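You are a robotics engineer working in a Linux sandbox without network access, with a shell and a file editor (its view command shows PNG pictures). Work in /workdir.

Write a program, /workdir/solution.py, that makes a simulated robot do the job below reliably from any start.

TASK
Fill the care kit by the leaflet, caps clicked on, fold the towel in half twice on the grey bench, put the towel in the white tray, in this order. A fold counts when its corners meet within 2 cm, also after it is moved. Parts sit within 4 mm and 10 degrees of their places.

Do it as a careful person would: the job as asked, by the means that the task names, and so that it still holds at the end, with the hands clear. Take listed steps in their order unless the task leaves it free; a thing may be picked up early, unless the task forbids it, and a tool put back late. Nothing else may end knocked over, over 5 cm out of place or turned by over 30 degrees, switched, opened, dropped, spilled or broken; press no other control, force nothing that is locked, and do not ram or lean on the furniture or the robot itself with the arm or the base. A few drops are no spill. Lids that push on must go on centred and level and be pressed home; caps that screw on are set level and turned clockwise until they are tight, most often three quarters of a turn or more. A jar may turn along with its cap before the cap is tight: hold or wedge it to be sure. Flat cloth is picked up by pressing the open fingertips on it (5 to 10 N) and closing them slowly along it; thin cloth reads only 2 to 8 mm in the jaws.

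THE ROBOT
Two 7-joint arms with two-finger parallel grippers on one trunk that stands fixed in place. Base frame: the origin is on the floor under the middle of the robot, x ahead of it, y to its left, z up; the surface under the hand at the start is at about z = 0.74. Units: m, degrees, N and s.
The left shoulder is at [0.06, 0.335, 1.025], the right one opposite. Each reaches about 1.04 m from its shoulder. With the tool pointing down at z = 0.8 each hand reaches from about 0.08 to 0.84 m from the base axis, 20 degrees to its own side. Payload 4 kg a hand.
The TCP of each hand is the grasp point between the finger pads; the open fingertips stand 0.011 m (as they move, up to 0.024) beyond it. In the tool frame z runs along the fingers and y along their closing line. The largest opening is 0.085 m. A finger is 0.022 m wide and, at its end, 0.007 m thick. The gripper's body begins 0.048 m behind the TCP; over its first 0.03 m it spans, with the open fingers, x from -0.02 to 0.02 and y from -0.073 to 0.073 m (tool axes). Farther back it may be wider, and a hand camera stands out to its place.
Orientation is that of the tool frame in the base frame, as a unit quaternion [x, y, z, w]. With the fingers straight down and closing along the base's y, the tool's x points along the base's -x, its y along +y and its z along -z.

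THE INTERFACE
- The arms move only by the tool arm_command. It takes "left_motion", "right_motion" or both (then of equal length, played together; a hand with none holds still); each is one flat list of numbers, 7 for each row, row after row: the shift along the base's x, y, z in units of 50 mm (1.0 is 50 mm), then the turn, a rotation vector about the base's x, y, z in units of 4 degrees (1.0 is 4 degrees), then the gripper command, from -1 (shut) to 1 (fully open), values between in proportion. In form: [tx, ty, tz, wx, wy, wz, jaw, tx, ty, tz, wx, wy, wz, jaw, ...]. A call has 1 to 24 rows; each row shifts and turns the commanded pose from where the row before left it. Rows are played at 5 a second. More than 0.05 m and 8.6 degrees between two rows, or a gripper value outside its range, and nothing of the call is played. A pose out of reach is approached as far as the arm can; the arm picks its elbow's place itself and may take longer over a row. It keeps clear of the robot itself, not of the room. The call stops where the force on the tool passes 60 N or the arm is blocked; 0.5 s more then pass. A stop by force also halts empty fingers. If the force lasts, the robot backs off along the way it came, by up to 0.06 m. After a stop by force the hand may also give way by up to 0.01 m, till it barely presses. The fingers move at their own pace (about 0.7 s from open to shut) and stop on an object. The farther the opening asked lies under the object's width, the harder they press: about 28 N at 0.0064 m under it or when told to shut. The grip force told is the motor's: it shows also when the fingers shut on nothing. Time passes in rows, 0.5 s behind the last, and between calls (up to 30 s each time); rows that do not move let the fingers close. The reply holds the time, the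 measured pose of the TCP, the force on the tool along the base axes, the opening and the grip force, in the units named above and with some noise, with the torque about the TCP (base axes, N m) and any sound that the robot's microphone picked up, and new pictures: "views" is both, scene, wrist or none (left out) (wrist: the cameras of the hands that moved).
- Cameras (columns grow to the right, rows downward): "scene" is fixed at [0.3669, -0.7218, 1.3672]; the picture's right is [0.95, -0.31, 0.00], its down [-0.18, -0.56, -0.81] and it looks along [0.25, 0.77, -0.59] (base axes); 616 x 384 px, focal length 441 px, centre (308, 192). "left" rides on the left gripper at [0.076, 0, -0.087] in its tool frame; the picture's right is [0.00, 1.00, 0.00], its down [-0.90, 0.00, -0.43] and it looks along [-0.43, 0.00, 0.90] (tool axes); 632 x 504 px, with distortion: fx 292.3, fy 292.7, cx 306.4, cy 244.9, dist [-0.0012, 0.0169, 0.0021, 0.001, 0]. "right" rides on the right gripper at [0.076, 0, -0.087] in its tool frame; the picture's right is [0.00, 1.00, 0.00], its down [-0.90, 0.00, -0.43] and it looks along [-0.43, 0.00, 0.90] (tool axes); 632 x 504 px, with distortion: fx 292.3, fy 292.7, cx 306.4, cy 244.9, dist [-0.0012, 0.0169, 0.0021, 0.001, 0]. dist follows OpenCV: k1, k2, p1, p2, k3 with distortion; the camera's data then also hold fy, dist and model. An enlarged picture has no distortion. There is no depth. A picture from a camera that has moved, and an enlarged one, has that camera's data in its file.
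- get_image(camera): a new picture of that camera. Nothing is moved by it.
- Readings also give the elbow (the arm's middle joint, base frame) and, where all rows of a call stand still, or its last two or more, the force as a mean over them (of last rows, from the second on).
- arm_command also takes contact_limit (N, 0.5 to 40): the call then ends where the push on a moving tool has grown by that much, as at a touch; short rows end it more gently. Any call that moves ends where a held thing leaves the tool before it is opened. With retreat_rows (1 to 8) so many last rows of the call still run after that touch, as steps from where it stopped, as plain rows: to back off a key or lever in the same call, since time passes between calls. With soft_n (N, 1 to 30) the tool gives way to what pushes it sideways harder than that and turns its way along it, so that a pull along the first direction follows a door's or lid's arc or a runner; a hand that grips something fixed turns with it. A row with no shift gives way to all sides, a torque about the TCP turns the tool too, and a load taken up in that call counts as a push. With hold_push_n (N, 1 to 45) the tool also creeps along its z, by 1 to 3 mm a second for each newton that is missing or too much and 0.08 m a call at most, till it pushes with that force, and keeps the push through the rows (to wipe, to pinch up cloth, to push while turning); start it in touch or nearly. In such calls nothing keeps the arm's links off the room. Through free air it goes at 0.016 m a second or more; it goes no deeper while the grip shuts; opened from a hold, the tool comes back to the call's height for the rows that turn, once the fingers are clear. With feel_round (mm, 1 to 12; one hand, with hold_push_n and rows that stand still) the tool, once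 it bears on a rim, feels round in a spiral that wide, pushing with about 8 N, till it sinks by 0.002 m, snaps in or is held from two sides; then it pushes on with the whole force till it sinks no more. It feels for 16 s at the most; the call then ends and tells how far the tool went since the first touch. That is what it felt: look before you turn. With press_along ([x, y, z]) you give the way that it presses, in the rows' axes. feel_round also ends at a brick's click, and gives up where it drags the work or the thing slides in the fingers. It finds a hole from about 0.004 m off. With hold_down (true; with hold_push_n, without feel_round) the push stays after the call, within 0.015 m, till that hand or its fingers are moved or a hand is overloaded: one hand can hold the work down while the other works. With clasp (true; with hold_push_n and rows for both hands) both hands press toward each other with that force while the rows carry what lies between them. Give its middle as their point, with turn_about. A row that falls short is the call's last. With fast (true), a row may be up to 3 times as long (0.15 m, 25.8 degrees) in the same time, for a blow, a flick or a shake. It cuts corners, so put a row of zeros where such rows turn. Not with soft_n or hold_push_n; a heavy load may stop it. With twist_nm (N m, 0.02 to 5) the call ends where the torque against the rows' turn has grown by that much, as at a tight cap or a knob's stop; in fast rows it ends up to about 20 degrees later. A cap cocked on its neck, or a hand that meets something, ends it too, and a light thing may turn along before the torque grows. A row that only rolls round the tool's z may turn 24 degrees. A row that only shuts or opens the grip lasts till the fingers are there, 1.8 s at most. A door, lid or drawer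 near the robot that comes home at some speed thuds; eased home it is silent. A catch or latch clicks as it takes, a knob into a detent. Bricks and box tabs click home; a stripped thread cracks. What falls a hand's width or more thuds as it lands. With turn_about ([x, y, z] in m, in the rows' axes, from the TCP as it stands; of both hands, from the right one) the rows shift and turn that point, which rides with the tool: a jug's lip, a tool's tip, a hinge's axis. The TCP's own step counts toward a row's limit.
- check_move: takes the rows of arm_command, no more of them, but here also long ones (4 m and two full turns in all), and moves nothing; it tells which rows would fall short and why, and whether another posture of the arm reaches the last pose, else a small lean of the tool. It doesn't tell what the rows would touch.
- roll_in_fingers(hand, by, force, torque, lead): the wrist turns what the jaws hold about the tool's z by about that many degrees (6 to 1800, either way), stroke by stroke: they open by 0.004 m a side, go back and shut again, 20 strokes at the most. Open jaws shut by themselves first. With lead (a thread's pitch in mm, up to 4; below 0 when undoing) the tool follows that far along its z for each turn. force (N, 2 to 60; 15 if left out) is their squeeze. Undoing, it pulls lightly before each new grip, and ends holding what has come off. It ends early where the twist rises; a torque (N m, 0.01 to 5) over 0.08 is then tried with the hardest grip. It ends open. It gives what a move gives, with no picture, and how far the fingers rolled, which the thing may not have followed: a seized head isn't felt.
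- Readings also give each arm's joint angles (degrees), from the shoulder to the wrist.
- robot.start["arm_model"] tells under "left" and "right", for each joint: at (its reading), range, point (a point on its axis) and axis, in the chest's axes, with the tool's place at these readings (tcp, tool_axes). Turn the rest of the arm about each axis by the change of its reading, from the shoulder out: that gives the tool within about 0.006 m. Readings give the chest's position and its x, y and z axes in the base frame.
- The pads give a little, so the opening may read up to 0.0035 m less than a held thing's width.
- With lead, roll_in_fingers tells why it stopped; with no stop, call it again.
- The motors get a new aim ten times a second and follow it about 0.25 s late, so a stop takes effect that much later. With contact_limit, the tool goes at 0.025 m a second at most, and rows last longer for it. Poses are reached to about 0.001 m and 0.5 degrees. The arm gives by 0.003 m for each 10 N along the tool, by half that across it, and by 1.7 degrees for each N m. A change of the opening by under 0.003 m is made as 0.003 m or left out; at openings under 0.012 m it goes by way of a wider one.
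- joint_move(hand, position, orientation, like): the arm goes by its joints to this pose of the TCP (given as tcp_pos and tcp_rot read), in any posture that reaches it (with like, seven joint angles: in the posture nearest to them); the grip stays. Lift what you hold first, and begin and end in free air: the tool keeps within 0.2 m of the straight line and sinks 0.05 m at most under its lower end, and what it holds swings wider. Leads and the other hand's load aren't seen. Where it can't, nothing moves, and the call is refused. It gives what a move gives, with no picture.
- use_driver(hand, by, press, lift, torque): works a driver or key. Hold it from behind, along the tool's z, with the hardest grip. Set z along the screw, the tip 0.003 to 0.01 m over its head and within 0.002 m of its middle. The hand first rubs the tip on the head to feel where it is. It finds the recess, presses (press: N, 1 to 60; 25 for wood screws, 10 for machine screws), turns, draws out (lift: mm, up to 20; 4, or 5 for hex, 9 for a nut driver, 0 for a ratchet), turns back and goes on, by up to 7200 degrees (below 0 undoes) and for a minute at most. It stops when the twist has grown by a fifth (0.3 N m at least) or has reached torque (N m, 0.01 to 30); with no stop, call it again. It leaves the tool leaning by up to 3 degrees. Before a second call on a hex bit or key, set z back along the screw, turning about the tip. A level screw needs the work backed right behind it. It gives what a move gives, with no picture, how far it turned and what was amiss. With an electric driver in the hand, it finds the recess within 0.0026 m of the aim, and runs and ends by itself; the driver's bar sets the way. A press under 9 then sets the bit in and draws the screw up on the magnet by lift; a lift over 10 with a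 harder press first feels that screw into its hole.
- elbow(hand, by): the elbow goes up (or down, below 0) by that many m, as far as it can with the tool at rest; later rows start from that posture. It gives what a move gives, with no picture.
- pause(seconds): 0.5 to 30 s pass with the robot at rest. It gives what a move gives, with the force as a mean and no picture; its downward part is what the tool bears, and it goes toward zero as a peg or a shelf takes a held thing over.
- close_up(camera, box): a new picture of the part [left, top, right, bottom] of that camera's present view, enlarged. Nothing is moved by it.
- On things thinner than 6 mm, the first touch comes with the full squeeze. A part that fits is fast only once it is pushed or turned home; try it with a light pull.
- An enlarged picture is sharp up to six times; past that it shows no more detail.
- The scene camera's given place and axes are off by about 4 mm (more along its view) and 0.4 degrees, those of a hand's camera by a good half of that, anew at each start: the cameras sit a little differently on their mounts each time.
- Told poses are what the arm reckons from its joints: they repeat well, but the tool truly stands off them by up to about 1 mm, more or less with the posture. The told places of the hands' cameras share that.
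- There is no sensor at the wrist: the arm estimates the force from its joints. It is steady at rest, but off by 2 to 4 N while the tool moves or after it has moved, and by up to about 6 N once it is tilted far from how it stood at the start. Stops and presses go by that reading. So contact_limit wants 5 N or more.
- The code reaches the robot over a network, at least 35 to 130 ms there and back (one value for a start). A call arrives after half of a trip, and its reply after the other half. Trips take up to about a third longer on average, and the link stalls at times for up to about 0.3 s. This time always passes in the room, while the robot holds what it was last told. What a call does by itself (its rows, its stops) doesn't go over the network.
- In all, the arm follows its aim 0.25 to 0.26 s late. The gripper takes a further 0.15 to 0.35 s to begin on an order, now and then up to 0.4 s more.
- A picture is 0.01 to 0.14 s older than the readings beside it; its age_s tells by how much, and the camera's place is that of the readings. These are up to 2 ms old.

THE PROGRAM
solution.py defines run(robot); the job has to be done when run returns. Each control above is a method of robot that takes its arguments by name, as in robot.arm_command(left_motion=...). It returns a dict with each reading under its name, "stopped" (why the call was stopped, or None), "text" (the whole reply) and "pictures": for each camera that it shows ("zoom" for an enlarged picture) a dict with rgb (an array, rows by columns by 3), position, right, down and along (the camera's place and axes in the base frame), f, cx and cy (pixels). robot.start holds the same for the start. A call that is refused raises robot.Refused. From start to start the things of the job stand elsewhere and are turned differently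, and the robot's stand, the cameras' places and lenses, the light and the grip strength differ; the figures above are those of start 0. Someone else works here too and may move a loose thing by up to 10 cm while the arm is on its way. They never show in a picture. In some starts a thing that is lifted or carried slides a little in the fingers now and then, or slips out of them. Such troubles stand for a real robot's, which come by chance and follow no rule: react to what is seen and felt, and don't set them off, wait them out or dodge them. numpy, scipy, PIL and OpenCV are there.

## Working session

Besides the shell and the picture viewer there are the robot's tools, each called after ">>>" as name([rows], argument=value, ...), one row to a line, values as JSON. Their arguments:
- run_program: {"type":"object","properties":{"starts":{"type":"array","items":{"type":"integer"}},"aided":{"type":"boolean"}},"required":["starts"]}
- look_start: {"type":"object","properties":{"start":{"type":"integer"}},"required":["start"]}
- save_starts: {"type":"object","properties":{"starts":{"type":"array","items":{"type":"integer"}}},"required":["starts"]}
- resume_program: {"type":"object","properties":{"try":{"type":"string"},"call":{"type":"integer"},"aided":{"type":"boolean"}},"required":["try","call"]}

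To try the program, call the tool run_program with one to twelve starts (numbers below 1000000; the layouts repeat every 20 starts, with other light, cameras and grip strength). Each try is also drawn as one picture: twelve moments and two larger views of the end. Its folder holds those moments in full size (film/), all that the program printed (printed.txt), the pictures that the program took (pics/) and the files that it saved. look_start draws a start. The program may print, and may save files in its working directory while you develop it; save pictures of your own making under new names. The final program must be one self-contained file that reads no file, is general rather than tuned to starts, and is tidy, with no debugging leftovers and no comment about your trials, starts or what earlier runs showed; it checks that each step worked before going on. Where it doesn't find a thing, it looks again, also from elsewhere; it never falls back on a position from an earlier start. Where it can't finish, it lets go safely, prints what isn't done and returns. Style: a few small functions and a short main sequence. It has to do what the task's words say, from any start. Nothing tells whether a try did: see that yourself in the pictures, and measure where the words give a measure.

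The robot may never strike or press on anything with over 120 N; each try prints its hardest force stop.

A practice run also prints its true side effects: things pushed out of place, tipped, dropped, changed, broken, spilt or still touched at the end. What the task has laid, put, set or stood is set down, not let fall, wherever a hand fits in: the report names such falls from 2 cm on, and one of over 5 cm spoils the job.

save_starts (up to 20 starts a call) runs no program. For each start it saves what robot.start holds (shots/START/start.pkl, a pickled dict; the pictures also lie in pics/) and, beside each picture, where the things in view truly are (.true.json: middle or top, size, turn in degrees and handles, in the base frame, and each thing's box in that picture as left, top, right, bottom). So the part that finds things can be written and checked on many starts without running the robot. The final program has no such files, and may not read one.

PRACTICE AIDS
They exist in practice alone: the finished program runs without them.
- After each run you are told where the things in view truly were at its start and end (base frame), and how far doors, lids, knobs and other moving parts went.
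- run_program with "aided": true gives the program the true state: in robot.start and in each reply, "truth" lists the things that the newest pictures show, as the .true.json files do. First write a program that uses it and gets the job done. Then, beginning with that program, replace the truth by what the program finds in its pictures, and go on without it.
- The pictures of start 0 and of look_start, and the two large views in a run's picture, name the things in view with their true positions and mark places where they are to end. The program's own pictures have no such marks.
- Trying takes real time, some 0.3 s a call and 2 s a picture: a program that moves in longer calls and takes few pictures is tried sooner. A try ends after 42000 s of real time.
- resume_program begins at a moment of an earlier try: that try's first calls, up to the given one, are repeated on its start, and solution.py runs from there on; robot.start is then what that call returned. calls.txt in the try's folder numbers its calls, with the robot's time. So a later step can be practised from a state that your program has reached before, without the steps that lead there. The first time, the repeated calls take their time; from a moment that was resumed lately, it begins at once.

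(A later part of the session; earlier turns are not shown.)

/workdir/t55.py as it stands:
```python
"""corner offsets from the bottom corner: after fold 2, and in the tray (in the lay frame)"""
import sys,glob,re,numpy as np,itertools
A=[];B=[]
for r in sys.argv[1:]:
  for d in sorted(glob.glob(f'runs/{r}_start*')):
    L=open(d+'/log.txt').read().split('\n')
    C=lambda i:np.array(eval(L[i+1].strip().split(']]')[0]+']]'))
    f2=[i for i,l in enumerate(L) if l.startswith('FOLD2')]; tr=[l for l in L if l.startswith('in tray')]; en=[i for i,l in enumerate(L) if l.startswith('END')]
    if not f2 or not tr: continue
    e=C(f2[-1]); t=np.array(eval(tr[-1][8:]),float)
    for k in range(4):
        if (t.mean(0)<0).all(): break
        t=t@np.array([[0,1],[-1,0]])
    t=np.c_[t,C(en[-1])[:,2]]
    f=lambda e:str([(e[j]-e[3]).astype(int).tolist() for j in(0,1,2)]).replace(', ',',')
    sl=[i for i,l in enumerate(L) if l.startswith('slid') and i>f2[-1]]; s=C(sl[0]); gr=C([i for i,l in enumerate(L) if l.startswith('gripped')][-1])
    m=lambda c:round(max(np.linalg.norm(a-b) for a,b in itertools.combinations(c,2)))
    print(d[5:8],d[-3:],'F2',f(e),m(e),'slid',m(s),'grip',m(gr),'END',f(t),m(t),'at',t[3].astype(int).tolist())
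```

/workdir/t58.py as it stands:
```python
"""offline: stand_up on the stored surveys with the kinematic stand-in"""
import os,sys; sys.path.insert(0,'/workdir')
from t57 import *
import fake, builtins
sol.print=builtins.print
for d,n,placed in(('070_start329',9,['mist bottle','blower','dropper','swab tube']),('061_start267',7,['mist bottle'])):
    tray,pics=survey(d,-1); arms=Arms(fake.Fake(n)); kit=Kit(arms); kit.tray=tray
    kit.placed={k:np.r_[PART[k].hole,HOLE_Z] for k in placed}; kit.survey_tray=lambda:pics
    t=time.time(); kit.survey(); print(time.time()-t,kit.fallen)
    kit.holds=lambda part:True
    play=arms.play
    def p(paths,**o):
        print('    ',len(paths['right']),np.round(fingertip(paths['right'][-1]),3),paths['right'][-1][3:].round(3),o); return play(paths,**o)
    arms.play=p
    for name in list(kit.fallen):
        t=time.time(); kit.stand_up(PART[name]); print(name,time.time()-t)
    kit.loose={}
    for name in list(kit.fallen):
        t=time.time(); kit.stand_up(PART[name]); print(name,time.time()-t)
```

```bash
cd /workdir && timeout 200 python3 t58.py 2>&1 | grep -v "^     " | tail -22 | cut -c1-160; sed -n '/def fill/,$p' src/b_kit.py
```

```text
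  found orange lid 0.483 0.289
  hollow orange lid [0.007, 0.01, 0.005, 0.011]
  found blower 0.012 0.274
  found dropper 0.22 0.052
  found swab tube 0.022 0.242
  found brush 0.082 0.017
  found grease pot 0.172 0.008
  found purple cap 0.449 0.381
  hollow purple cap [0.016, 0.01, 0.014, 0.018, 0.008]
  found green cap 0.474 0.322
  hollow green cap [0.036, 0.017, 0.013, 0.015, 0.032]
  found blue cap 0.444 0.36
  hollow blue cap [0.01, 0.009, 0.017]
42.81193804740906 {'blower': [array([ 0.62944812, -0.43776745,  0.765     ]), array([-1.73648178e-01,  9.84807753e-01,  5.55111512e-17])], 'swab tube': [array([
  drag 0.0018 [ 8.33511253e-03 -4.72707721e-02 -2.66453526e-18]
blower 0.32783985137939453
  drag -0.0102 [4.00000000e-03 6.92820323e-03 1.33226763e-18]
swab tube 0.09032082557678223
  drag 0.0045 [ 8.33511253e-03 -4.72707721e-02 -2.66453526e-18]
blower 0.2054615020751953
  drag 0.0 [8.00000000e-03 1.38564065e-02 2.66453526e-18]
swab tube 0.12320089340209961
    def fill(self):
        """Place the parts in turn. One that is hindered, or did not go in, waits for the others."""
        tries = collections.Counter()
        self.survey()
        while missing := [part for part in PARTS if part.name not in self.placed and part.onto in (None, *self.placed)]:
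            part = min(missing, key=lambda p: tries[p.name] + self.hindrance(p))
            tries[part.name] += 1
            print(part.name)
            if tries[part.name] > 7:
                raise Failed(f"the {part.name} is not in its place")
            if part.name in self.fallen:
                self.stand_up(part)
            if part.name not in self.loose or not self.fit(part):
                self.survey()
```

>>> run_program(starts=[370,371,372,373,374,375,376,377,378,379,380,381], aided=true)

```text
start 370: the program ran to its end; ended at 762 s after 332 calls; force stops 0; side effects: none; picture: runs/080_start370/film.png
truly, at the start (base frame, m): white tray middle [0.36, -0.478, 0.751], turned 17.0 degrees; lens mist bottle middle [0.416, -0.457, 0.781], turned 17.0 degrees; black dust blower middle [0.308, -0.492, 0.79], turned 17.0 degrees; anti-fog dropper middle [0.32, -0.551, 0.774], turned 17.0 degrees; seal grease pot middle [0.377, -0.533, 0.761], turned 17.0 degrees; purple lens brush middle [0.434, -0.516, 0.773], turned 17.0 degrees; yellow swab tube middle [0.366, -0.472, 0.775], turned 17.0 degrees; blue mist cap middle [0.33, -0.606, 0.756], turned 17.0 degrees; green dropper cap middle [0.458, -0.567, 0.754], turned 17.0 degrees; orange grease lid middle [0.375, -0.593, 0.749], turned 17.0 degrees; purple brush cap middle [0.42, -0.579, 0.757], turned 17.0 degrees; towel middle [0.396, -0.045, 0.769], its own corners [[0.502, -0.066, 0.744], [0.443, 0.029, 0.741], [0.315, -0.055, 0.741], [0.375, -0.122, 0.741]], 28% lying open; grey bench top [0.598, -0.386, 0.74], turned 90.0 degrees; white tray top [0.376, -0.531, 0.744], turned 17.0 degrees; teal t-shirt middle [0.607, -0.906, 0.772], its own corners (two of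 the hem, then the upper outer ends) [[0.593, -0.821, 0.742], [0.611, -0.898, 0.741], [0.509, -0.954, 0.741], [0.681, -0.849, 0.741]], the middle of its top edge [0.579, -0.996, 0.742], 21% lying open; care kit leaflet middle [0.721, -0.254, 0.873], turned -98.0 degrees
truly, at the end (base frame, m): white tray middle [0.36, -0.478, 0.751], turned 17.0 degrees; lens mist bottle middle [0.263, -0.377, 0.783], turned 21.0 degrees; black dust blower middle [0.325, -0.36, 0.792], turned 17.0 degrees; anti-fog dropper middle [0.384, -0.341, 0.776], turned 19.0 degrees; seal grease pot middle [0.278, -0.429, 0.763], turned 11.0 degrees; purple lens brush middle [0.341, -0.414, 0.775], turned 17.0 degrees; yellow swab tube middle [0.402, -0.393, 0.777], turned 17.0 degrees; blue mist cap middle [0.263, -0.377, 0.812], turned 17.0 degrees; green dropper cap middle [0.384, -0.341, 0.8], turned 20.0 degrees; orange grease lid middle [0.278, -0.429, 0.78], turned 13.0 degrees; purple brush cap middle [0.341, -0.414, 0.795], turned 17.0 degrees; towel middle [0.375, -0.522, 0.749], its own corners [[0.284, -0.484, 0.748], [0.287, -0.482, 0.749], [0.285, -0.479, 0.751], [0.282, -0.476, 0.745]], 27% lying open; grey bench top [0.598, -0.386, 0.74], turned 90.0 degrees; white tray top [0.376, -0.531, 0.744], turned 17.0 degrees; care kit leaflet middle [0.721, -0.254, 0.873], turned -98.0 degrees

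start 371: the program ran to its end; ended at 851 s after 316 calls; force stops 0; side effects: none; picture: runs/080_start371/film.png
truly, at the start (base frame, m): white tray middle [0.417, -0.382, 0.751], turned 165.0 degrees; lens mist bottle middle [0.358, -0.371, 0.781], turned 165.0 degrees; black dust blower middle [0.469, -0.398, 0.79], turned 165.0 degrees; anti-fog dropper middle [0.49, -0.342, 0.774], turned 165.0 degrees; seal grease pot middle [0.432, -0.326, 0.761], turned 165.0 degrees; purple lens brush middle [0.374, -0.311, 0.773], turned 165.0 degrees; yellow swab tube middle [0.409, -0.384, 0.775], turned 165.0 degrees; blue mist cap middle [0.51, -0.289, 0.756], turned 165.0 degrees; green dropper cap middle [0.381, -0.255, 0.754], turned 165.0 degrees; orange grease lid middle [0.465, -0.277, 0.749], turned 165.0 degrees; purple brush cap middle [0.42, -0.265, 0.757], turned 165.0 degrees; towel middle [0.366, 0.024, 0.766], its own corners [[0.445, -0.044, 0.741], [0.458, 0.054, 0.741], [0.29, 0.058, 0.741], [0.308, -0.03, 0.741]], 28% lying open; grey bench top [0.598, -0.386, 0.74], turned 90.0 degrees; white tray top [0.431, -0.329, 0.744], turned 165.0 degrees
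truly, at the end (base frame, m): white tray middle [0.43, -0.351, 0.751], turned 167.0 degrees; lens mist bottle middle [0.464, -0.486, 0.783], turned 167.0 degrees; black dust blower middle [0.478, -0.313, 0.766], turned -117.0 degrees; anti-fog dropper middle [0.532, -0.284, 0.755], turned 167.0 degrees; seal grease pot middle [0.476, -0.434, 0.763], turned 170.0 degrees; purple lens brush middle [0.415, -0.418, 0.775], turned -175.0 degrees; yellow swab tube middle [0.352, -0.406, 0.777], turned 166.0 degrees; blue mist cap middle [0.53, -0.236, 0.756], turned 168.0 degrees; green dropper cap middle [0.388, -0.225, 0.754], turned 167.0 degrees; orange grease lid middle [0.476, -0.434, 0.78], turned 172.0 degrees; purple brush cap middle [0.415, -0.418, 0.795], turned 157.0 degrees; towel middle [0.463, -0.3, 0.768], its own corners [[0.53, -0.25, 0.773], [0.532, -0.249, 0.775], [0.532, -0.251, 0.777], [0.534, -0.24, 0.774]], 21% lying open; grey bench top [0.598, -0.386, 0.74], turned 90.0 degrees; white tray top [0.442, -0.297, 0.744], turned 167.0 degrees; care kit leaflet middle [0.726, -0.322, 0.873], turned -86.0 degrees

start 372: the program ran to its end; ended at 795 s after 352 calls; force stops 0; side effects: none; picture: runs/080_start372/film.png
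truly, at the start (base frame, m): white tray middle [0.419, -0.351, 0.751], turned -99.0 degrees; lens mist bottle middle [0.414, -0.411, 0.781], turned -99.0 degrees; black dust blower middle [0.43, -0.298, 0.79], turned -99.0 degrees; anti-fog dropper middle [0.371, -0.282, 0.774], turned -99.0 degrees; seal grease pot middle [0.362, -0.342, 0.761], turned -99.0 degrees; purple lens brush middle [0.352, -0.401, 0.773], turned -99.0 degrees; yellow swab tube middle [0.422, -0.358, 0.775], turned -99.0 degrees; blue mist cap middle [0.317, -0.268, 0.756], turned -99.0 degrees; green dropper cap middle [0.296, -0.4, 0.754], turned -99.0 degrees; orange grease lid middle [0.31, -0.314, 0.749], turned -99.0 degrees; purple brush cap middle [0.302, -0.361, 0.757], turned -99.0 degrees; towel middle [0.463, 0.112, 0.769], its own corners [[0.533, 0.032, 0.743], [0.544, 0.137, 0.741], [0.391, 0.149, 0.742], [0.4, 0.061, 0.741]], 28% lying open; grey bench top [0.598, -0.336, 0.74], turned 90.0 degrees; white tray top [0.365, -0.342, 0.744], turned -99.0 degrees; care kit leaflet middle [0.721, -0.206, 0.873], turned -85.0 degrees
truly, at the end (base frame, m): white tray middle [0.42, -0.351, 0.751], turned -99.0 degrees; lens mist bottle middle [0.552, -0.307, 0.783], turned -100.0 degrees; black dust blower middle [0.542, -0.37, 0.792], turned -99.0 degrees; anti-fog dropper middle [0.532, -0.434, 0.776], turned 76.0 degrees; seal grease pot middle [0.498, -0.298, 0.763], turned -100.0 degrees; purple lens brush middle [0.488, -0.361, 0.775], turned -99.0 degrees; yellow swab tube middle [0.478, -0.424, 0.777], turned -100.0 degrees; blue mist cap middle [0.552, -0.307, 0.812], turned -99.0 degrees; green dropper cap middle [0.532, -0.434, 0.8], turned -99.0 degrees;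 orange grease lid middle [0.498, -0.298, 0.78], turned -98.0 degrees; purple brush cap middle [0.488, -0.361, 0.795], turned -99.0 degrees; towel middle [0.352, -0.345, 0.75], its own corners [[0.272, -0.406, 0.749], [0.28, -0.41, 0.758], [0.281, -0.404, 0.758], [0.278, -0.404, 0.746]], 26% lying open; grey bench top [0.598, -0.336, 0.74], turned 90.0 degrees; white tray top [0.365, -0.342, 0.744], turned -99.0 degrees; care kit leaflet middle [0.721, -0.206, 0.873], turned -85.0 degrees

start 373: the program ran to its end; ended at 838 s after 350 calls; force stops 0; side effects: none; picture: runs/080_start373/film.png
truly, at the start (base frame, m): white tray middle [0.503, -0.4, 0.751], turned -90.0 degrees; lens mist bottle middle [0.507, -0.46, 0.781], turned -90.0 degrees; black dust blower middle [0.505, -0.346, 0.79], turned -90.0 degrees; anti-fog dropper middle [0.445, -0.34, 0.774], turned -90.0 degrees; seal grease pot middle [0.445, -0.4, 0.761], turned -90.0 degrees; purple lens brush middle [0.445, -0.46, 0.773], turned -90.0 degrees; yellow swab tube middle [0.507, -0.407, 0.775], turned -90.0 degrees; blue mist cap middle [0.389, -0.334, 0.756], turned -90.0 degrees; green dropper cap middle [0.389, -0.468, 0.754], turned -90.0 degrees; orange grease lid middle [0.389, -0.381, 0.749], turned -90.0 degrees; purple brush cap middle [0.389, -0.428, 0.757], turned -90.0 degrees; towel middle [0.531, 0.025, 0.768], its own corners [[0.625, -0.022, 0.744], [0.596, 0.074, 0.741], [0.448, 0.036, 0.741], [0.487, -0.046, 0.741]], 29% lying open; grey bench top [0.698, -0.336, 0.74], turned 90.0 degrees; white tray top [0.448, -0.4, 0.744], turned -90.0 degrees
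truly, at the end (base frame, m): white tray middle [0.503, -0.4, 0.751], turned -90.0 degrees; lens mist bottle middle [0.628, -0.336, 0.783], turned -89.0 degrees; black dust blower middle [0.628, -0.401, 0.792], turned -89.0 degrees; anti-fog dropper middle [0.628, -0.464, 0.776], turned -90.0 degrees; seal grease pot middle [0.572, -0.336, 0.763], turned -90.0 degrees; purple lens brush middle [0.572, -0.399, 0.775], turned -90.0 degrees; yellow swab tube middle [0.574, -0.463, 0.777], turned 135.0 degrees; blue mist cap middle [0.628, -0.336, 0.812], turned -90.0 degrees; green dropper cap middle [0.628, -0.464, 0.8], turned -89.0 degrees; orange grease lid middle [0.572, -0.336, 0.78], turned -90.0 degrees; purple brush cap middle [0.572, -0.399, 0.795], turned -90.0 degrees; towel middle [0.434, -0.404, 0.752], its own corners [[0.369, -0.486, 0.75], [0.373, -0.48, 0.753], [0.373, -0.476, 0.753], [0.375, -0.482, 0.745]], 25% lying open; grey bench top [0.698, -0.336, 0.74], turned 90.0 degrees; white tray top [0.448, -0.4, 0.744], turned -90.0 degrees

start 374: the program ran to its end; ended at 726 s after 320 calls; force stops 0; side effects: none; picture: runs/080_start374/film.png
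truly, at the start (base frame, m): white tray middle [0.515, -0.288, 0.751], turned 178.0 degrees; lens mist bottle middle [0.455, -0.29, 0.781], turned 178.0 degrees; black dust blower middle [0.569, -0.291, 0.79], turned 178.0 degrees; anti-fog dropper middle [0.577, -0.232, 0.774], turned 178.0 degrees; seal grease pot middle [0.517, -0.23, 0.761], turned 178.0 degrees; purple lens brush middle [0.457, -0.228, 0.773], turned 178.0 degrees; yellow swab tube middle [0.508, -0.292, 0.775], turned 178.0 degrees; blue mist cap middle [0.584, -0.176, 0.756], turned 178.0 degrees; green dropper cap middle [0.45, -0.172, 0.754], turned 178.0 degrees; orange grease lid middle [0.537, -0.174, 0.749], turned 178.0 degrees; purple brush cap middle [0.49, -0.173, 0.757], turned 178.0 degrees; towel middle [0.496, 0.072, 0.771], its own corners [[0.602, 0.046, 0.741], [0.551, 0.141, 0.741], [0.421, 0.068, 0.742], [0.473, 0.018, 0.741]], 29% lying open; grey bench top [0.698, -0.286, 0.74], turned 90.0 degrees; white tray top [0.517, -0.233, 0.744], turned 178.0 degrees; care kit leaflet middle [0.827, -0.171, 0.873], turned -87.0 degrees
truly, at the end (base frame, m): white tray middle [0.514, -0.286, 0.751], turned 179.0 degrees; lens mist bottle middle [0.575, -0.412, 0.783], turned 178.0 degrees; black dust blower middle [0.511, -0.41, 0.792], turned 178.0 degrees; anti-fog dropper middle [0.446, -0.408, 0.776], turned 178.0 degrees; seal grease pot middle [0.576, -0.358, 0.763], turned 179.0 degrees; purple lens brush middle [0.512, -0.353, 0.775], turned -180.0 degrees; yellow swab tube middle [0.449, -0.355, 0.777], turned 179.0 degrees; blue mist cap middle [0.575, -0.412, 0.812], turned 178.0 degrees; green dropper cap middle [0.446, -0.408, 0.8], turned 179.0 degrees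; orange grease lid middle [0.576, -0.358, 0.78], turned 179.0 degrees; purple brush cap middle [0.512, -0.353, 0.795], turned 179.0 degrees; towel middle [0.521, -0.229, 0.75], its own corners [[0.59, -0.156, 0.748], [0.597, -0.168, 0.749], [0.597, -0.16, 0.75], [0.591, -0.158, 0.745]], 26% lying open; grey bench top [0.698, -0.286, 0.74], turned 90.0 degrees; white tray top [0.516, -0.231, 0.744], turned 179.0 degrees; care kit leaflet middle [0.827, -0.171, 0.873], turned -87.0 degrees

start 375: the program ran to its end; ended at 824 s after 406 calls; force stops 0; side effects: none; picture: runs/080_start375/film.png
truly, at the start (base frame, m): white tray middle [0.511, -0.341, 0.751], turned -175.0 degrees; lens mist bottle middle [0.452, -0.35, 0.781], turned -175.0 degrees; black dust blower middle [0.565, -0.338, 0.79], turned -175.0 degrees; anti-fog dropper middle [0.566, -0.278, 0.774], turned -175.0 degrees; seal grease pot middle [0.506, -0.283, 0.761], turned -175.0 degrees; purple lens brush middle [0.447, -0.288, 0.773], turned -175.0 degrees; yellow swab tube middle [0.504, -0.345, 0.775], turned -175.0 degrees; blue mist cap middle [0.568, -0.222, 0.756], turned -175.0 degrees; green dropper cap middle [0.434, -0.233, 0.754], turned -175.0 degrees; orange grease lid middle [0.521, -0.226, 0.749], turned -175.0 degrees; purple brush cap middle [0.474, -0.229, 0.757], turned -175.0 degrees; towel middle [0.483, 0.056, 0.769], its own corners [[0.567, -0.013, 0.741], [0.558, 0.096, 0.741], [0.41, 0.082, 0.742], [0.431, 0.009, 0.741]], 29% lying open; grey bench top [0.648, -0.336, 0.74], turned 90.0 degrees; white tray top [0.507, -0.286, 0.744], turned -175.0 degrees; care kit leaflet middle [0.773, -0.239, 0.873], turned -85.0 degrees
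truly, at the end (base frame, m): white tray middle [0.512, -0.341, 0.751], turned -175.0 degrees; lens mist bottle middle [0.586, -0.459, 0.783], turned -175.0 degrees; black dust blower middle [0.523, -0.463, 0.792], turned -175.0 degrees; anti-fog dropper middle [0.459, -0.47, 0.776], turned -175.0 degrees; seal grease pot middle [0.582, -0.404, 0.763], turned -106.0 degrees; purple lens brush middle [0.518, -0.408, 0.775], turned -175.0 degrees; yellow swab tube middle [0.453, -0.415, 0.777], turned -175.0 degrees; blue mist cap middle [0.586, -0.459, 0.812], turned -175.0 degrees; green dropper cap middle [0.459, -0.47, 0.8], turned -175.0 degrees; orange grease lid middle [0.582, -0.404, 0.78], turned -175.0 degrees; purple brush cap middle [0.518, -0.408, 0.795], turned -174.0 degrees; towel middle [0.516, -0.287, 0.75], its own corners [[0.583, -0.212, 0.746], [0.578, -0.216, 0.745], [0.584, -0.21, 0.753], [0.587, -0.216, 0.752]], 27% lying open; grey bench top [0.648, -0.336, 0.74], turned 90.0 degrees; white tray top [0.507, -0.286, 0.744], turned -175.0 degrees; care kit leaflet middle [0.773, -0.239, 0.873], turned -85.0 degrees

start 376: the program ran to its end; ended at 705 s after 315 calls; force stops 0; side effects: none; picture: runs/080_start376/film.png
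truly, at the start (base frame, m): white tray middle [0.538, -0.286, 0.751], turned -148.0 degrees; lens mist bottle middle [0.49, -0.321, 0.781], turned -148.0 degrees; black dust blower middle [0.585, -0.259, 0.79], turned -148.0 degrees; anti-fog dropper middle [0.559, -0.205, 0.774], turned -148.0 degrees; seal grease pot middle [0.508, -0.237, 0.761], turned -148.0 degrees; purple lens brush middle [0.457, -0.269, 0.773], turned -148.0 degrees; yellow swab tube middle [0.535, -0.293, 0.775], turned -148.0 degrees; blue mist cap middle [0.534, -0.154, 0.756], turned -148.0 degrees; green dropper cap middle [0.42, -0.225, 0.754], turned -148.0 degrees; orange grease lid middle [0.494, -0.179, 0.749], turned -148.0 degrees; purple brush cap middle [0.454, -0.204, 0.757], turned -148.0 degrees; towel middle [0.635, 0.043, 0.769], its own corners [[0.728, -0.009, 0.744], [0.707, 0.091, 0.741], [0.554, 0.055, 0.742], [0.591, -0.024, 0.741]], 28% lying open; grey bench top [0.748, -0.336, 0.74], turned 90.0 degrees; white tray top [0.509, -0.239, 0.744], turned -148.0 degrees
truly, at the end (base frame, m): white tray middle [0.539, -0.286, 0.751], turned -148.0 degrees; lens mist bottle middle [0.659, -0.358, 0.783], turned -146.0 degrees; black dust blower middle [0.605, -0.391, 0.792], turned -148.0 degrees; anti-fog dropper middle [0.55, -0.425, 0.776], turned -149.0 degrees; seal grease pot middle [0.629, -0.313, 0.763], turned -146.0 degrees; purple lens brush middle [0.575, -0.344, 0.775], turned -134.0 degrees; yellow swab tube middle [0.52, -0.38, 0.777], turned -148.0 degrees; blue mist cap middle [0.659, -0.358, 0.812], turned -149.0 degrees; green dropper cap middle [0.55, -0.425, 0.8], turned -147.0 degrees; orange grease lid middle [0.629, -0.313, 0.78],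 turned -146.0 degrees; purple brush cap middle [0.575, -0.344, 0.795], turned 173.0 degrees; towel middle [0.504, -0.228, 0.751], its own corners [[0.399, -0.22, 0.75], [0.41, -0.213, 0.755], [0.412, -0.22, 0.752], [0.403, -0.221, 0.745]], 26% lying open; grey bench top [0.748, -0.336, 0.74], turned 90.0 degrees; white tray top [0.509, -0.24, 0.744], turned -148.0 degrees; care kit leaflet middle [0.868, -0.2, 0.873], turned -90.0 degrees

start 377: the program ran to its end; ended at 682 s after 313 calls; force stops 0; side effects: none; picture: runs/080_start377/film.png
truly, at the start (base frame, m): white tray middle [0.55, -0.323, 0.751], turned 31.0 degrees; lens mist bottle middle [0.599, -0.288, 0.781], turned 31.0 degrees; black dust blower middle [0.503, -0.349, 0.79], turned 31.0 degrees; anti-fog dropper middle [0.529, -0.404, 0.774], turned 31.0 degrees; seal grease pot middle [0.58, -0.372, 0.761], turned 31.0 degrees; purple lens brush middle [0.632, -0.341, 0.773], turned 31.0 degrees; yellow swab tube middle [0.554, -0.316, 0.775], turned 31.0 degrees; blue mist cap middle [0.553, -0.454, 0.756], turned 31.0 degrees; green dropper cap middle [0.667, -0.385, 0.754], turned 31.0 degrees; orange grease lid middle [0.593, -0.43, 0.749], turned 31.0 degrees; purple brush cap middle [0.633, -0.406, 0.757], turned 31.0 degrees; towel middle [0.6, 0.142, 0.771], its own corners [[0.697, 0.094, 0.744], [0.667, 0.192, 0.741], [0.521, 0.15, 0.742], [0.561, 0.069, 0.741]], 28% lying open; grey bench top [0.748, -0.236, 0.74], turned 90.0 degrees; white tray top [0.579, -0.37, 0.744], turned 31.0 degrees
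truly, at the end (base frame, m): white tray middle [0.55, -0.323, 0.751], turned 31.0 degrees; lens mist bottle middle [0.431, -0.251, 0.783], turned 31.0 degrees; black dust blower middle [0.486, -0.218, 0.792], turned 31.0 degrees; anti-fog dropper middle [0.542, -0.184, 0.776], turned 31.0 degrees; seal grease pot middle [0.46, -0.297, 0.763], turned 32.0 degrees; purple lens brush middle [0.516, -0.264, 0.775], turned 32.0 degrees; yellow swab tube middle [0.568, -0.229, 0.777], turned 31.0 degrees; blue mist cap middle [0.431, -0.251, 0.812], turned 33.0 degrees; green dropper cap middle [0.542, -0.184, 0.8], turned 35.0 degrees; orange grease lid middle [0.46, -0.297, 0.78], turned -15.0 degrees; purple brush cap middle [0.516, -0.264, 0.795], turned 31.0 degrees; towel middle [0.568, -0.369, 0.75], its own corners [[0.468, -0.343, 0.746], [0.474, -0.348, 0.756], [0.477, -0.344, 0.754], [0.471, -0.348, 0.745]], 27% lying open; grey bench top [0.748, -0.236, 0.74], turned 90.0 degrees; white tray top [0.579, -0.37, 0.744], turned 31.0 degrees; care kit leaflet middle [0.872, -0.126, 0.873], turned -99.0 degrees

start 378: the program ran to its end; ended at 678 s after 312 calls; force stops 0; side effects: none; picture: runs/080_start378/film.png
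truly, at the start (base frame, m): white tray middle [0.531, -0.253, 0.751], turned -8.0 degrees; lens mist bottle middle [0.591, -0.258, 0.781], turned -8.0 degrees; black dust blower middle [0.478, -0.243, 0.79], turned -8.0 degrees; anti-fog dropper middle [0.463, -0.301, 0.774], turned -8.0 degrees; seal grease pot middle [0.523, -0.31, 0.761], turned -8.0 degrees; purple lens brush middle [0.582, -0.319, 0.773], turned -8.0 degrees; yellow swab tube middle [0.539, -0.25, 0.775], turned -8.0 degrees; blue mist cap middle [0.449, -0.356, 0.756], turned -8.0 degrees; green dropper cap middle [0.582, -0.376, 0.754], turned -8.0 degrees; orange grease lid middle [0.495, -0.363, 0.749], turned -8.0 degrees; purple brush cap middle [0.542, -0.37, 0.757], turned -8.0 degrees; towel middle [0.437, 0.196, 0.77], its own corners [[0.532, 0.142, 0.745], [0.509, 0.238, 0.741], [0.358, 0.21, 0.742], [0.391, 0.128, 0.741]], 29% lying open; grey bench top [0.648, -0.186, 0.74], turned 90.0 degrees; white tray top [0.523, -0.307, 0.744], turned -8.0 degrees; care kit leaflet middle [0.773, -0.064, 0.873], turned -88.0 degrees
truly, at the end (base frame, m): white tray middle [0.531, -0.253, 0.751], turned -8.0 degrees; lens mist bottle middle [0.486, -0.121, 0.783], turned -8.0 degrees; black dust blower middle [0.549, -0.129, 0.792], turned -8.0 degrees; anti-fog dropper middle [0.612, -0.138, 0.776], turned -5.0 degrees; seal grease pot middle [0.477, -0.174, 0.763], turned -7.0 degrees; purple lens brush middle [0.54, -0.186, 0.775], turned -9.0 degrees; yellow swab tube middle [0.605, -0.192, 0.777], turned -8.0 degrees; blue mist cap middle [0.486, -0.121, 0.812], turned -8.0 degrees; green dropper cap middle [0.612, -0.138, 0.8], turned 91.0 degrees; orange grease lid middle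 [0.477, -0.174, 0.78], turned -7.0 degrees; purple brush cap middle [0.54, -0.186, 0.795], turned -8.0 degrees; towel middle [0.517, -0.306, 0.75], its own corners [[0.437, -0.371, 0.745], [0.439, -0.363, 0.751], [0.435, -0.362, 0.754], [0.436, -0.366, 0.745]], 26% lying open; grey bench top [0.648, -0.186, 0.74], turned 90.0 degrees; white tray top [0.523, -0.307, 0.744], turned -8.0 degrees; care kit leaflet middle [0.773, -0.064, 0.873], turned -88.0 degrees

start 379: the program ran to its end; ended at 856 s after 357 calls; force stops 0; side effects: none; picture: runs/080_start379/film.png
truly, at the start (base frame, m): white tray middle [0.488, -0.366, 0.751], turned -21.0 degrees; lens mist bottle middle [0.545, -0.384, 0.781], turned -21.0 degrees; black dust blower middle [0.438, -0.345, 0.79], turned -21.0 degrees; anti-fog dropper middle [0.411, -0.399, 0.774], turned -21.0 degrees; seal grease pot middle [0.467, -0.42, 0.761], turned -21.0 degrees; purple lens brush middle [0.523, -0.442, 0.773], turned -21.0 degrees; yellow swab tube middle [0.496, -0.365, 0.775], turned -21.0 degrees; blue mist cap middle [0.386, -0.449, 0.756], turned -21.0 degrees; green dropper cap middle [0.511, -0.497, 0.754], turned -21.0 degrees; orange grease lid middle [0.43, -0.466, 0.749], turned -21.0 degrees; purple brush cap middle [0.473, -0.482, 0.757], turned -21.0 degrees; towel middle [0.466, 0.15, 0.767], its own corners [[0.542, 0.08, 0.746], [0.562, 0.176, 0.741], [0.393, 0.19, 0.741], [0.406, 0.098, 0.741]], 29% lying open; grey bench top [0.648, -0.286, 0.74], turned 90.0 degrees; white tray top [0.468, -0.417, 0.744], turned -21.0 degrees; teal t-shirt middle [0.657, -0.806, 0.772], its own corners (two of the hem, then the upper outer ends) [[0.643, -0.721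, 0.742], [0.661, -0.798, 0.741], [0.559, -0.854, 0.741], [0.731, -0.749, 0.741]], the middle of its top edge [0.629, -0.896, 0.742], 21% lying open; care kit leaflet middle [0.77, -0.181, 0.873], turned -95.0 degrees
truly, at the end (base frame, m): white tray middle [0.486, -0.366, 0.751], turned -21.0 degrees; lens mist bottle middle [0.471, -0.228, 0.783], turned -21.0 degrees; black dust blower middle [0.531, -0.252, 0.792], turned -19.0 degrees; anti-fog dropper middle [0.591, -0.274, 0.776], turned -20.0 degrees; seal grease pot middle [0.451, -0.278, 0.763], turned -21.0 degrees; purple lens brush middle [0.512, -0.303, 0.775], turned -21.0 degrees; yellow swab tube middle [0.571, -0.324, 0.777], turned -21.0 degrees; blue mist cap middle [0.487, -0.337, 0.756], turned -147.0 degrees; green dropper cap middle [0.591, -0.274, 0.8], turned -15.0 degrees; orange grease lid middle [0.451, -0.278, 0.78], turned -20.0 degrees; purple brush cap middle [0.512, -0.303, 0.795], turned -20.0 degrees; towel middle [0.454, -0.419, 0.749], its own corners [[0.363, -0.462, 0.748], [0.364, -0.462, 0.753], [0.364, -0.456, 0.753], [0.365, -0.461, 0.745]], 27% lying open; grey bench top [0.648, -0.286, 0.74], turned 90.0 degrees; white tray top [0.466, -0.418, 0.744], turned -21.0 degrees; care kit leaflet middle [0.77, -0.181, 0.873], turned -95.0 degrees

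start 380: the program ran to its end; ended at 930 s after 343 calls; force stops 0; side effects: ck drops on the floor; picture: runs/080_start380/film.png
truly, at the start (base frame, m): white tray middle [0.571, -0.221, 0.751], turned 165.0 degrees; lens mist bottle middle [0.512, -0.21, 0.781], turned 165.0 degrees; black dust blower middle [0.622, -0.237, 0.79], turned 165.0 degrees; anti-fog dropper middle [0.643, -0.18, 0.774], turned 165.0 degrees; seal grease pot middle [0.585, -0.165, 0.761], turned 165.0 degrees; purple lens brush middle [0.527, -0.15, 0.773], turned 165.0 degrees; yellow swab tube middle [0.563, -0.223, 0.775], turned 165.0 degrees; blue mist cap middle [0.664, -0.128, 0.756], turned 165.0 degrees; green dropper cap middle [0.534, -0.094, 0.754], turned 165.0 degrees; orange grease lid middle [0.618, -0.116, 0.749], turned 165.0 degrees; purple brush cap middle [0.573, -0.104, 0.757], turned 165.0 degrees; towel middle [0.605, 0.154, 0.766], its own corners [[0.695, 0.095, 0.742], [0.683, 0.203, 0.741], [0.529, 0.182, 0.741], [0.552, 0.093, 0.741]], 29% lying open; grey bench top [0.748, -0.236, 0.74], turned 90.0 degrees; white tray top [0.585, -0.168, 0.744], turned 165.0 degrees; care kit leaflet middle [0.873, -0.117, 0.873], turned -89.0 degrees
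truly, at the end (base frame, m): white tray middle [0.571, -0.221, 0.751], turned 165.0 degrees; lens mist bottle middle [0.534, -0.161, 0.759], turned 72.0 degrees; black dust blower middle [0.538, -0.341, 0.792], turned 166.0 degrees; seal grease pot middle [0.613, -0.306, 0.763], turned 166.0 degrees; purple lens brush middle [0.553, -0.287, 0.775], turned -173.0 degrees; yellow swab tube middle [0.617, -0.096, 0.767], turned -53.0 degrees; blue mist cap middle [0.655, -0.111, 0.756], turned 151.0 degrees; green dropper cap middle [0.526, -0.089, 0.754], turned 166.0 degrees; orange grease lid middle [0.613, -0.306, 0.78], turned 165.0 degrees; purple brush cap middle [0.553, -0.287, 0.795], turned 169.0 degrees; towel middle [0.596, -0.149, 0.766], its own corners [[0.543, -0.065, 0.758], [0.537, -0.081, 0.771], [0.546, -0.078, 0.761], [0.534, -0.077, 0.765]], 23% lying open; grey bench top [0.748, -0.236, 0.74], turned 90.0 degrees; white tray top [0.585, -0.168, 0.744], turned 165.0 degrees; care kit leaflet middle [0.873, -0.117, 0.873], turned -89.0 degrees

start 381: the program ran to its end; ended at 977 s after 421 calls; force stops 0; side effects: none; picture: runs/080_start381/film.png
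truly, at the start (base frame, m): white tray middle [0.536, -0.372, 0.751], turned 1.0 degrees; lens mist bottle middle [0.596, -0.367, 0.781], turned 1.0 degrees; black dust blower middle [0.482, -0.37, 0.79], turned 1.0 degrees; anti-fog dropper middle [0.477, -0.43, 0.774], turned 1.0 degrees; seal grease pot middle [0.537, -0.43, 0.761], turned 1.0 degrees; purple lens brush middle [0.597, -0.429, 0.773], turned 1.0 degrees; yellow swab tube middle [0.543, -0.368, 0.775], turned 1.0 degrees; blue mist cap middle [0.471, -0.486, 0.756], turned 1.0 degrees; green dropper cap middle [0.605, -0.485, 0.754], turned 1.0 degrees; orange grease lid middle [0.518, -0.486, 0.749], turned 1.0 degrees; purple brush cap middle [0.565, -0.486, 0.757], turned 1.0 degrees; towel middle [0.494, 0.056, 0.768], its own corners [[0.596, 0.022, 0.742], [0.56, 0.118, 0.741], [0.413, 0.06, 0.742], [0.461, -0.016, 0.741]], 29% lying open; grey bench top [0.648, -0.286, 0.74], turned 90.0 degrees; white tray top [0.537, -0.427, 0.744], turned 1.0 degrees; care kit leaflet middle [0.772, -0.202, 0.873], turned -91.0 degrees
truly, at the end (base frame, m): white tray middle [0.536, -0.372, 0.751], turned 0.0 degrees; lens mist bottle middle [0.472, -0.248, 0.783], turned 12.0 degrees; black dust blower middle [0.535, -0.249, 0.792], turned -105.0 degrees; anti-fog dropper middle [0.6, -0.246, 0.776], turned -1.0 degrees; seal grease pot middle [0.472, -0.302, 0.763], turned 1.0 degrees; purple lens brush middle [0.536, -0.305, 0.775], turned 7.0 degrees; yellow swab tube middle [0.599, -0.302, 0.777], turned 1.0 degrees; blue mist cap middle [0.472, -0.248, 0.812], turned 4.0 degrees; green dropper cap middle [0.6, -0.246, 0.8], turned 5.0 degrees; orange grease lid middle [0.472, -0.302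, 0.78], turned 6.0 degrees; purple brush cap middle [0.536, -0.305, 0.795], turned -6.0 degrees; towel middle [0.524, -0.435, 0.75], its own corners [[0.452, -0.509, 0.752], [0.461, -0.509, 0.759], [0.461, -0.501, 0.756], [0.457, -0.508, 0.745]], 26% lying open; grey bench top [0.648, -0.286, 0.74], turned 90.0 degrees; white tray top [0.537, -0.427, 0.744], turned 0.0 degrees; care kit leaflet middle [0.784, -0.197, 0.873], turned -89.0 degrees; teal t-shirt middle [0.658, -0.806, 0.772], its own corners (two of the hem, then the upper outer ends) [[0.643, -0.72, 0.742], [0.661, -0.797, 0.741], [0.559, -0.854, 0.741], [0.732, -0.749, 0.741]], the middle of its top edge [0.63, -0.896, 0.742], 21% lying open
```

```bash
cd /workdir; python3 t55.py 080; for s in 370 371 372 373 374 375 376 377 378 379 380 381; do echo "$s $(grep -h -E 'KIT|SPOILT|anew|Not done' runs/080_start$s/log.txt | tr '\n' ';' | cut -c1-300)"; done
```

```text
080 370 F2 [[8,-4,3],[6,-4,5],[3,-8,7]] 11 slid 31 grip 16 END [[8,-1,3],[7,3,4],[4,2,6]] 9 at [-81, -75, 5]
080 371 F2 [[5,-2,2],[2,-5,2],[7,-9,10]] 15 slid 25 grip 16 END [[1,11,-1],[0,9,1],[-1,11,3]] 11 at [-76, -114, 34]
080 372 F2 [[-1,-6,0],[10,-5,13],[8,-6,15]] 18 slid 27 grip 20 END [[-6,-3,3],[3,-5,12],[3,1,12]] 13 at [-77, -75, 6]
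080 373 F2 [[-4,-4,4],[8,3,12],[6,0,15]] 16 slid 25 grip 21 END [[-6,-4,5],[-2,2,8],[-2,6,8]] 11 at [-74, -81, 5]
080 374 F2 [[9,-3,3],[3,-1,6],[5,-10,5]] 12 slid 34 grip 18 END [[1,-2,3],[-6,10,4],[-6,2,5]] 14 at [-74, -75, 5]
080 375 F2 [[-9,0,-10],[-8,6,-10],[-3,-11,5]] 23 slid 39 grip 35 END [[4,-5,-6],[9,-1,-7],[2,-7,1]] 12 at [-85, -63, 12]
080 376 F2 [[1,-6,6],[6,1,14],[9,-6,12]] 16 slid 27 grip 21 END [[-3,-3,5],[-4,10,10],[3,8,7]] 15 at [-72, -81, 5]
080 377 F2 [[-5,0,1],[7,1,13],[4,1,15]] 17 slid 26 grip 20 END [[-6,0,1],[2,3,11],[0,7,9]] 13 at [-74, -79, 5]
080 378 F2 [[4,-8,1],[12,-1,13],[3,-7,18]] 20 slid 26 grip 24 END [[2,-5,0],[3,3,6],[-1,3,9]] 12 at [-78, -70, 5]
080 379 F2 [[3,-7,2],[6,-11,10],[2,-7,9]] 16 slid 25 grip 24 END [[-1,-1,3],[0,-1,8],[-3,5,8]] 10 at [-79, -78, 5]
080 380 F2 [[-12,7,1],[4,-3,8],[-1,8,7]] 20 slid 23 grip 21 END [[-14,6,-7],[3,4,6],[-2,12,-4]] 21 at [-75, -71, 25]
080 381 F2 [[-2,-4,5],[9,-5,19],[12,-6,19]] 23 slid 25 grip 25 END [[-5,-1,7],[4,-1,14],[4,7,11]] 15 at [-80, -79, 5]
370 KIT done 368.4;
371 KIT FAILED dev kit time limit;KIT done 480.6;Not done: put the towel in the tray (the towel does not lie neatly in the tray).;
372 KIT done 433.4;
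373 KIT done 470.3;
374 KIT done 356.3;
375 KIT done 383.6;SPOILT stopped in row 4 (right hand): the held thing left the tool; the commanded pose is now the measured one;
376 KIT done 358.4;
377 KIT done 315.9;
378 KIT done 315.6;
379 KIT FAILED dev kit time limit;KIT done 489.2;
380 KIT FAILED dev kit time limit;KIT done 514.7;Not done: put the towel in the tray (the towel does not lie neatly in the tray).;
381 KIT done 427.5;Beginning anew: the corners are not clean;
```

```bash
cd /workdir && python3 t55.py 077 | cut -c1-120; python3 t55.py 070 | cut -c1-120; cat t55.py; diff src_077/d_fold.py src/d_fold.py | grep -n -i -B1 -A12 "pat" | head -70
```

```text
077 332 F2 [[-8,-1,6],[1,-8,7],[1,-3,8]] 11 slid 13 grip 23 END [[-8,-1,4],[-4,0,7],[-1,3,7]] 9 at [-75, -77, 5]
077 333 F2 [[0,-4,6],[6,-10,11],[9,-11,10]] 17 slid 25 grip 18 END [[-4,-1,5],[0,-2,8],[1,0,10]] 10 at [-74, -69, 5]
077 334 F2 [[-2,-2,4],[-5,-3,8],[5,-8,8]] 12 slid 19 grip 18 END [[-9,1,5],[-10,4,6],[-7,3,7]] 12 at [-65, -73, 5]
077 335 F2 [[-3,-3,4],[8,5,13],[3,-6,17]] 18 slid 28 grip 31 END [[-6,0,6],[3,15,7],[-9,7,9]] 18 at [-72, -75, 5]
077 336 F2 [[-14,6,1],[10,6,19],[-8,0,8]] 30 slid 31 grip 29 END [[-11,-1,-1],[2,12,16],[-11,6,6]] 25 at [-62, -78, 7]
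077 337 F2 [[2,-3,3],[9,-2,15],[8,-2,17]] 19 slid 28 grip 22 END [[1,1,2],[2,2,11],[5,7,9]] 12 at [-76, -79, 5]
077 338 F2 [[-9,-3,2],[4,-9,11],[6,-11,12]] 20 slid 29 grip 22 END [[-11,-4,3],[-4,-6,8],[-4,-1,8]] 12 at [-74, -72, 5]
077 339 F2 [[-6,1,6],[4,-3,12],[-3,-1,11]] 13 slid 18 grip 19 END [[-8,2,5],[-3,3,10],[-9,10,8]] 16 at [-71, -80, 5]
077 340 F2 [[-2,1,2],[5,-4,7],[8,-4,8]] 13 slid 18 grip 19 END [[-3,1,3],[-3,3,5],[0,7,7]] 10 at [-78, -83, 5]
077 341 F2 [[8,2,2],[35,18,22],[6,-7,12]] 45 slid 49 grip 46 END [[5,1,-4],[37,16,16],[11,-11,13]] 43 at [-91, -67, 9]
077 342 F2 [[4,-5,6],[8,-6,13],[11,-6,14]] 19 slid 30 grip 19 END [[-1,0,4],[8,-2,9],[6,3,9]] 12 at [-82, -73, 5]
077 343 F2 [[2,-4,10],[32,12,3],[10,-6,8]] 35 slid 35 grip 35 END [[-1,-2,7],[14,14,3],[-1,8,6]] 22 at [-80, -82, 5]
070 320 F2 [[-2,-3,5],[2,-5,6],[8,-5,8]] 12 slid 20 grip 18 END [[0,-1,7],[1,3,8],[5,7,8]] 12 at [-71, -70, 5]
070 321 F2 [[4,-5,6],[7,-7,7],[7,-13,10]] 18 slid 31 grip 21 END [[-2,-3,23],[0,0,23],[1,-4,26]] 26 at [-69, -68, 7]
070 322 F2 [[-3,0,3],[2,-9,6],[7,-5,8]] 12 slid 23 grip 15 END [[-6,-1,5],[-2,-2,6],[4,3,7]] 11 at [-71, -70, 5]
070 323 F2 [[-1,-1,2],[11,9,3],[6,-2,5]] 16 slid 30 grip 51 END [[-22,-18,2],[-18,-17,16],[-20,-12,21]] 31 at [-55, -61,
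070 324 F2 [[-1,0,3],[5,-6,3],[5,-3,5]] 8 slid 18 grip 9 END [[-15,-11,22],[-15,-6,22],[-9,-9,25]] 29 at [-71, -55, 5]
070 325 F2 [[1,0,10],[1,-3,13],[7,-4,15]] 17 slid 24 grip 19 END [[-4,2,9],[-6,5,8],[1,10,10]] 14 at [-71, -70, 5]
070 326 F2 [[-13,-9,-7],[3,0,3],[-8,-3,-7]] 21 slid 21 grip 19 END [[-12,-3,-4],[-1,7,3],[-4,-2,-3]] 16 at [-67, -69, 9]
070 327 F2 [[-5,-1,2],[2,-6,6],[9,-4,9]] 16 slid 21 grip 17 END [[-10,-1,3],[-4,2,7],[-3,10,7]] 14 at [-71, -73, 5]
070 328 F2 [[-5,3,2],[4,-7,1],[5,-5,3]] 13 slid 22 grip 43 END [[-31,0,1],[-23,-1,2],[-23,6,4]] 31 at [-61, -73, 5]
070 330 F2 [[-9,4,3],[-5,-7,6],[-7,-4,6]] 12 slid 14 grip 17 END [[-11,5,4],[-9,-1,7],[-11,5,7]] 14 at [-65, -76, 5]
070 331 F2 [[2,-2,9],[-1,0,10],[6,-8,11]] 15 slid 27 grip 17 END [[-1,0,5],[-9,10,1],[-5,5,5]] 13 at [-75, -67, 5]
"""corner offsets from the bottom corner: after fold 2, and in the tray (in the lay frame)"""
import sys,glob,re,numpy as np,itertools
A=[];B=[]
for r in sys.argv[1:]:
  for d in sorted(glob.glob(f'runs/{r}_start*')):
    L=open(d+'/log.txt').read().split('\n')
    C=lambda i:np.array(eval(L[i+1].strip().split(']]')[0]+']]'))
    f2=[i for i,l in enumerate(L) if l.startswith('FOLD2')]; tr=[l for l in L if l.startswith('in tray')]; en=[i for i,l in enumerate(L) if l.startswith('END')]
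    if not f2 or not tr: continue
    e=C(f2[-1]); t=np.array(eval(tr[-1][8:]),float)
    for k in range(4):
        if (t.mean(0)<0).all(): break
        t=t@np.array([[0,1],[-1,0]])
    t=np.c_[t,C(en[-1])[:,2]]
    f=lambda e:str([(e[j]-e[3]).astype(int).tolist() for j in(0,1,2)]).replace(', ',',')
    sl=[i for i,l in enumerate(L) if l.startswith('slid') and i>f2[-1]]; s=C(sl[0]); gr=C([i for i,l in enumerate(L) if l.startswith('gripped')][-1])
    m=lambda c:round(max(np.linalg.norm(a-b) for a,b in itertools.combinations(c,2)))
    print(d[5:8],d[-3:],'F2',f(e),m(e),'slid',m(s),'grip',m(gr),'END',f(t),m(t),'at',t[3].astype(int).tolist())
```

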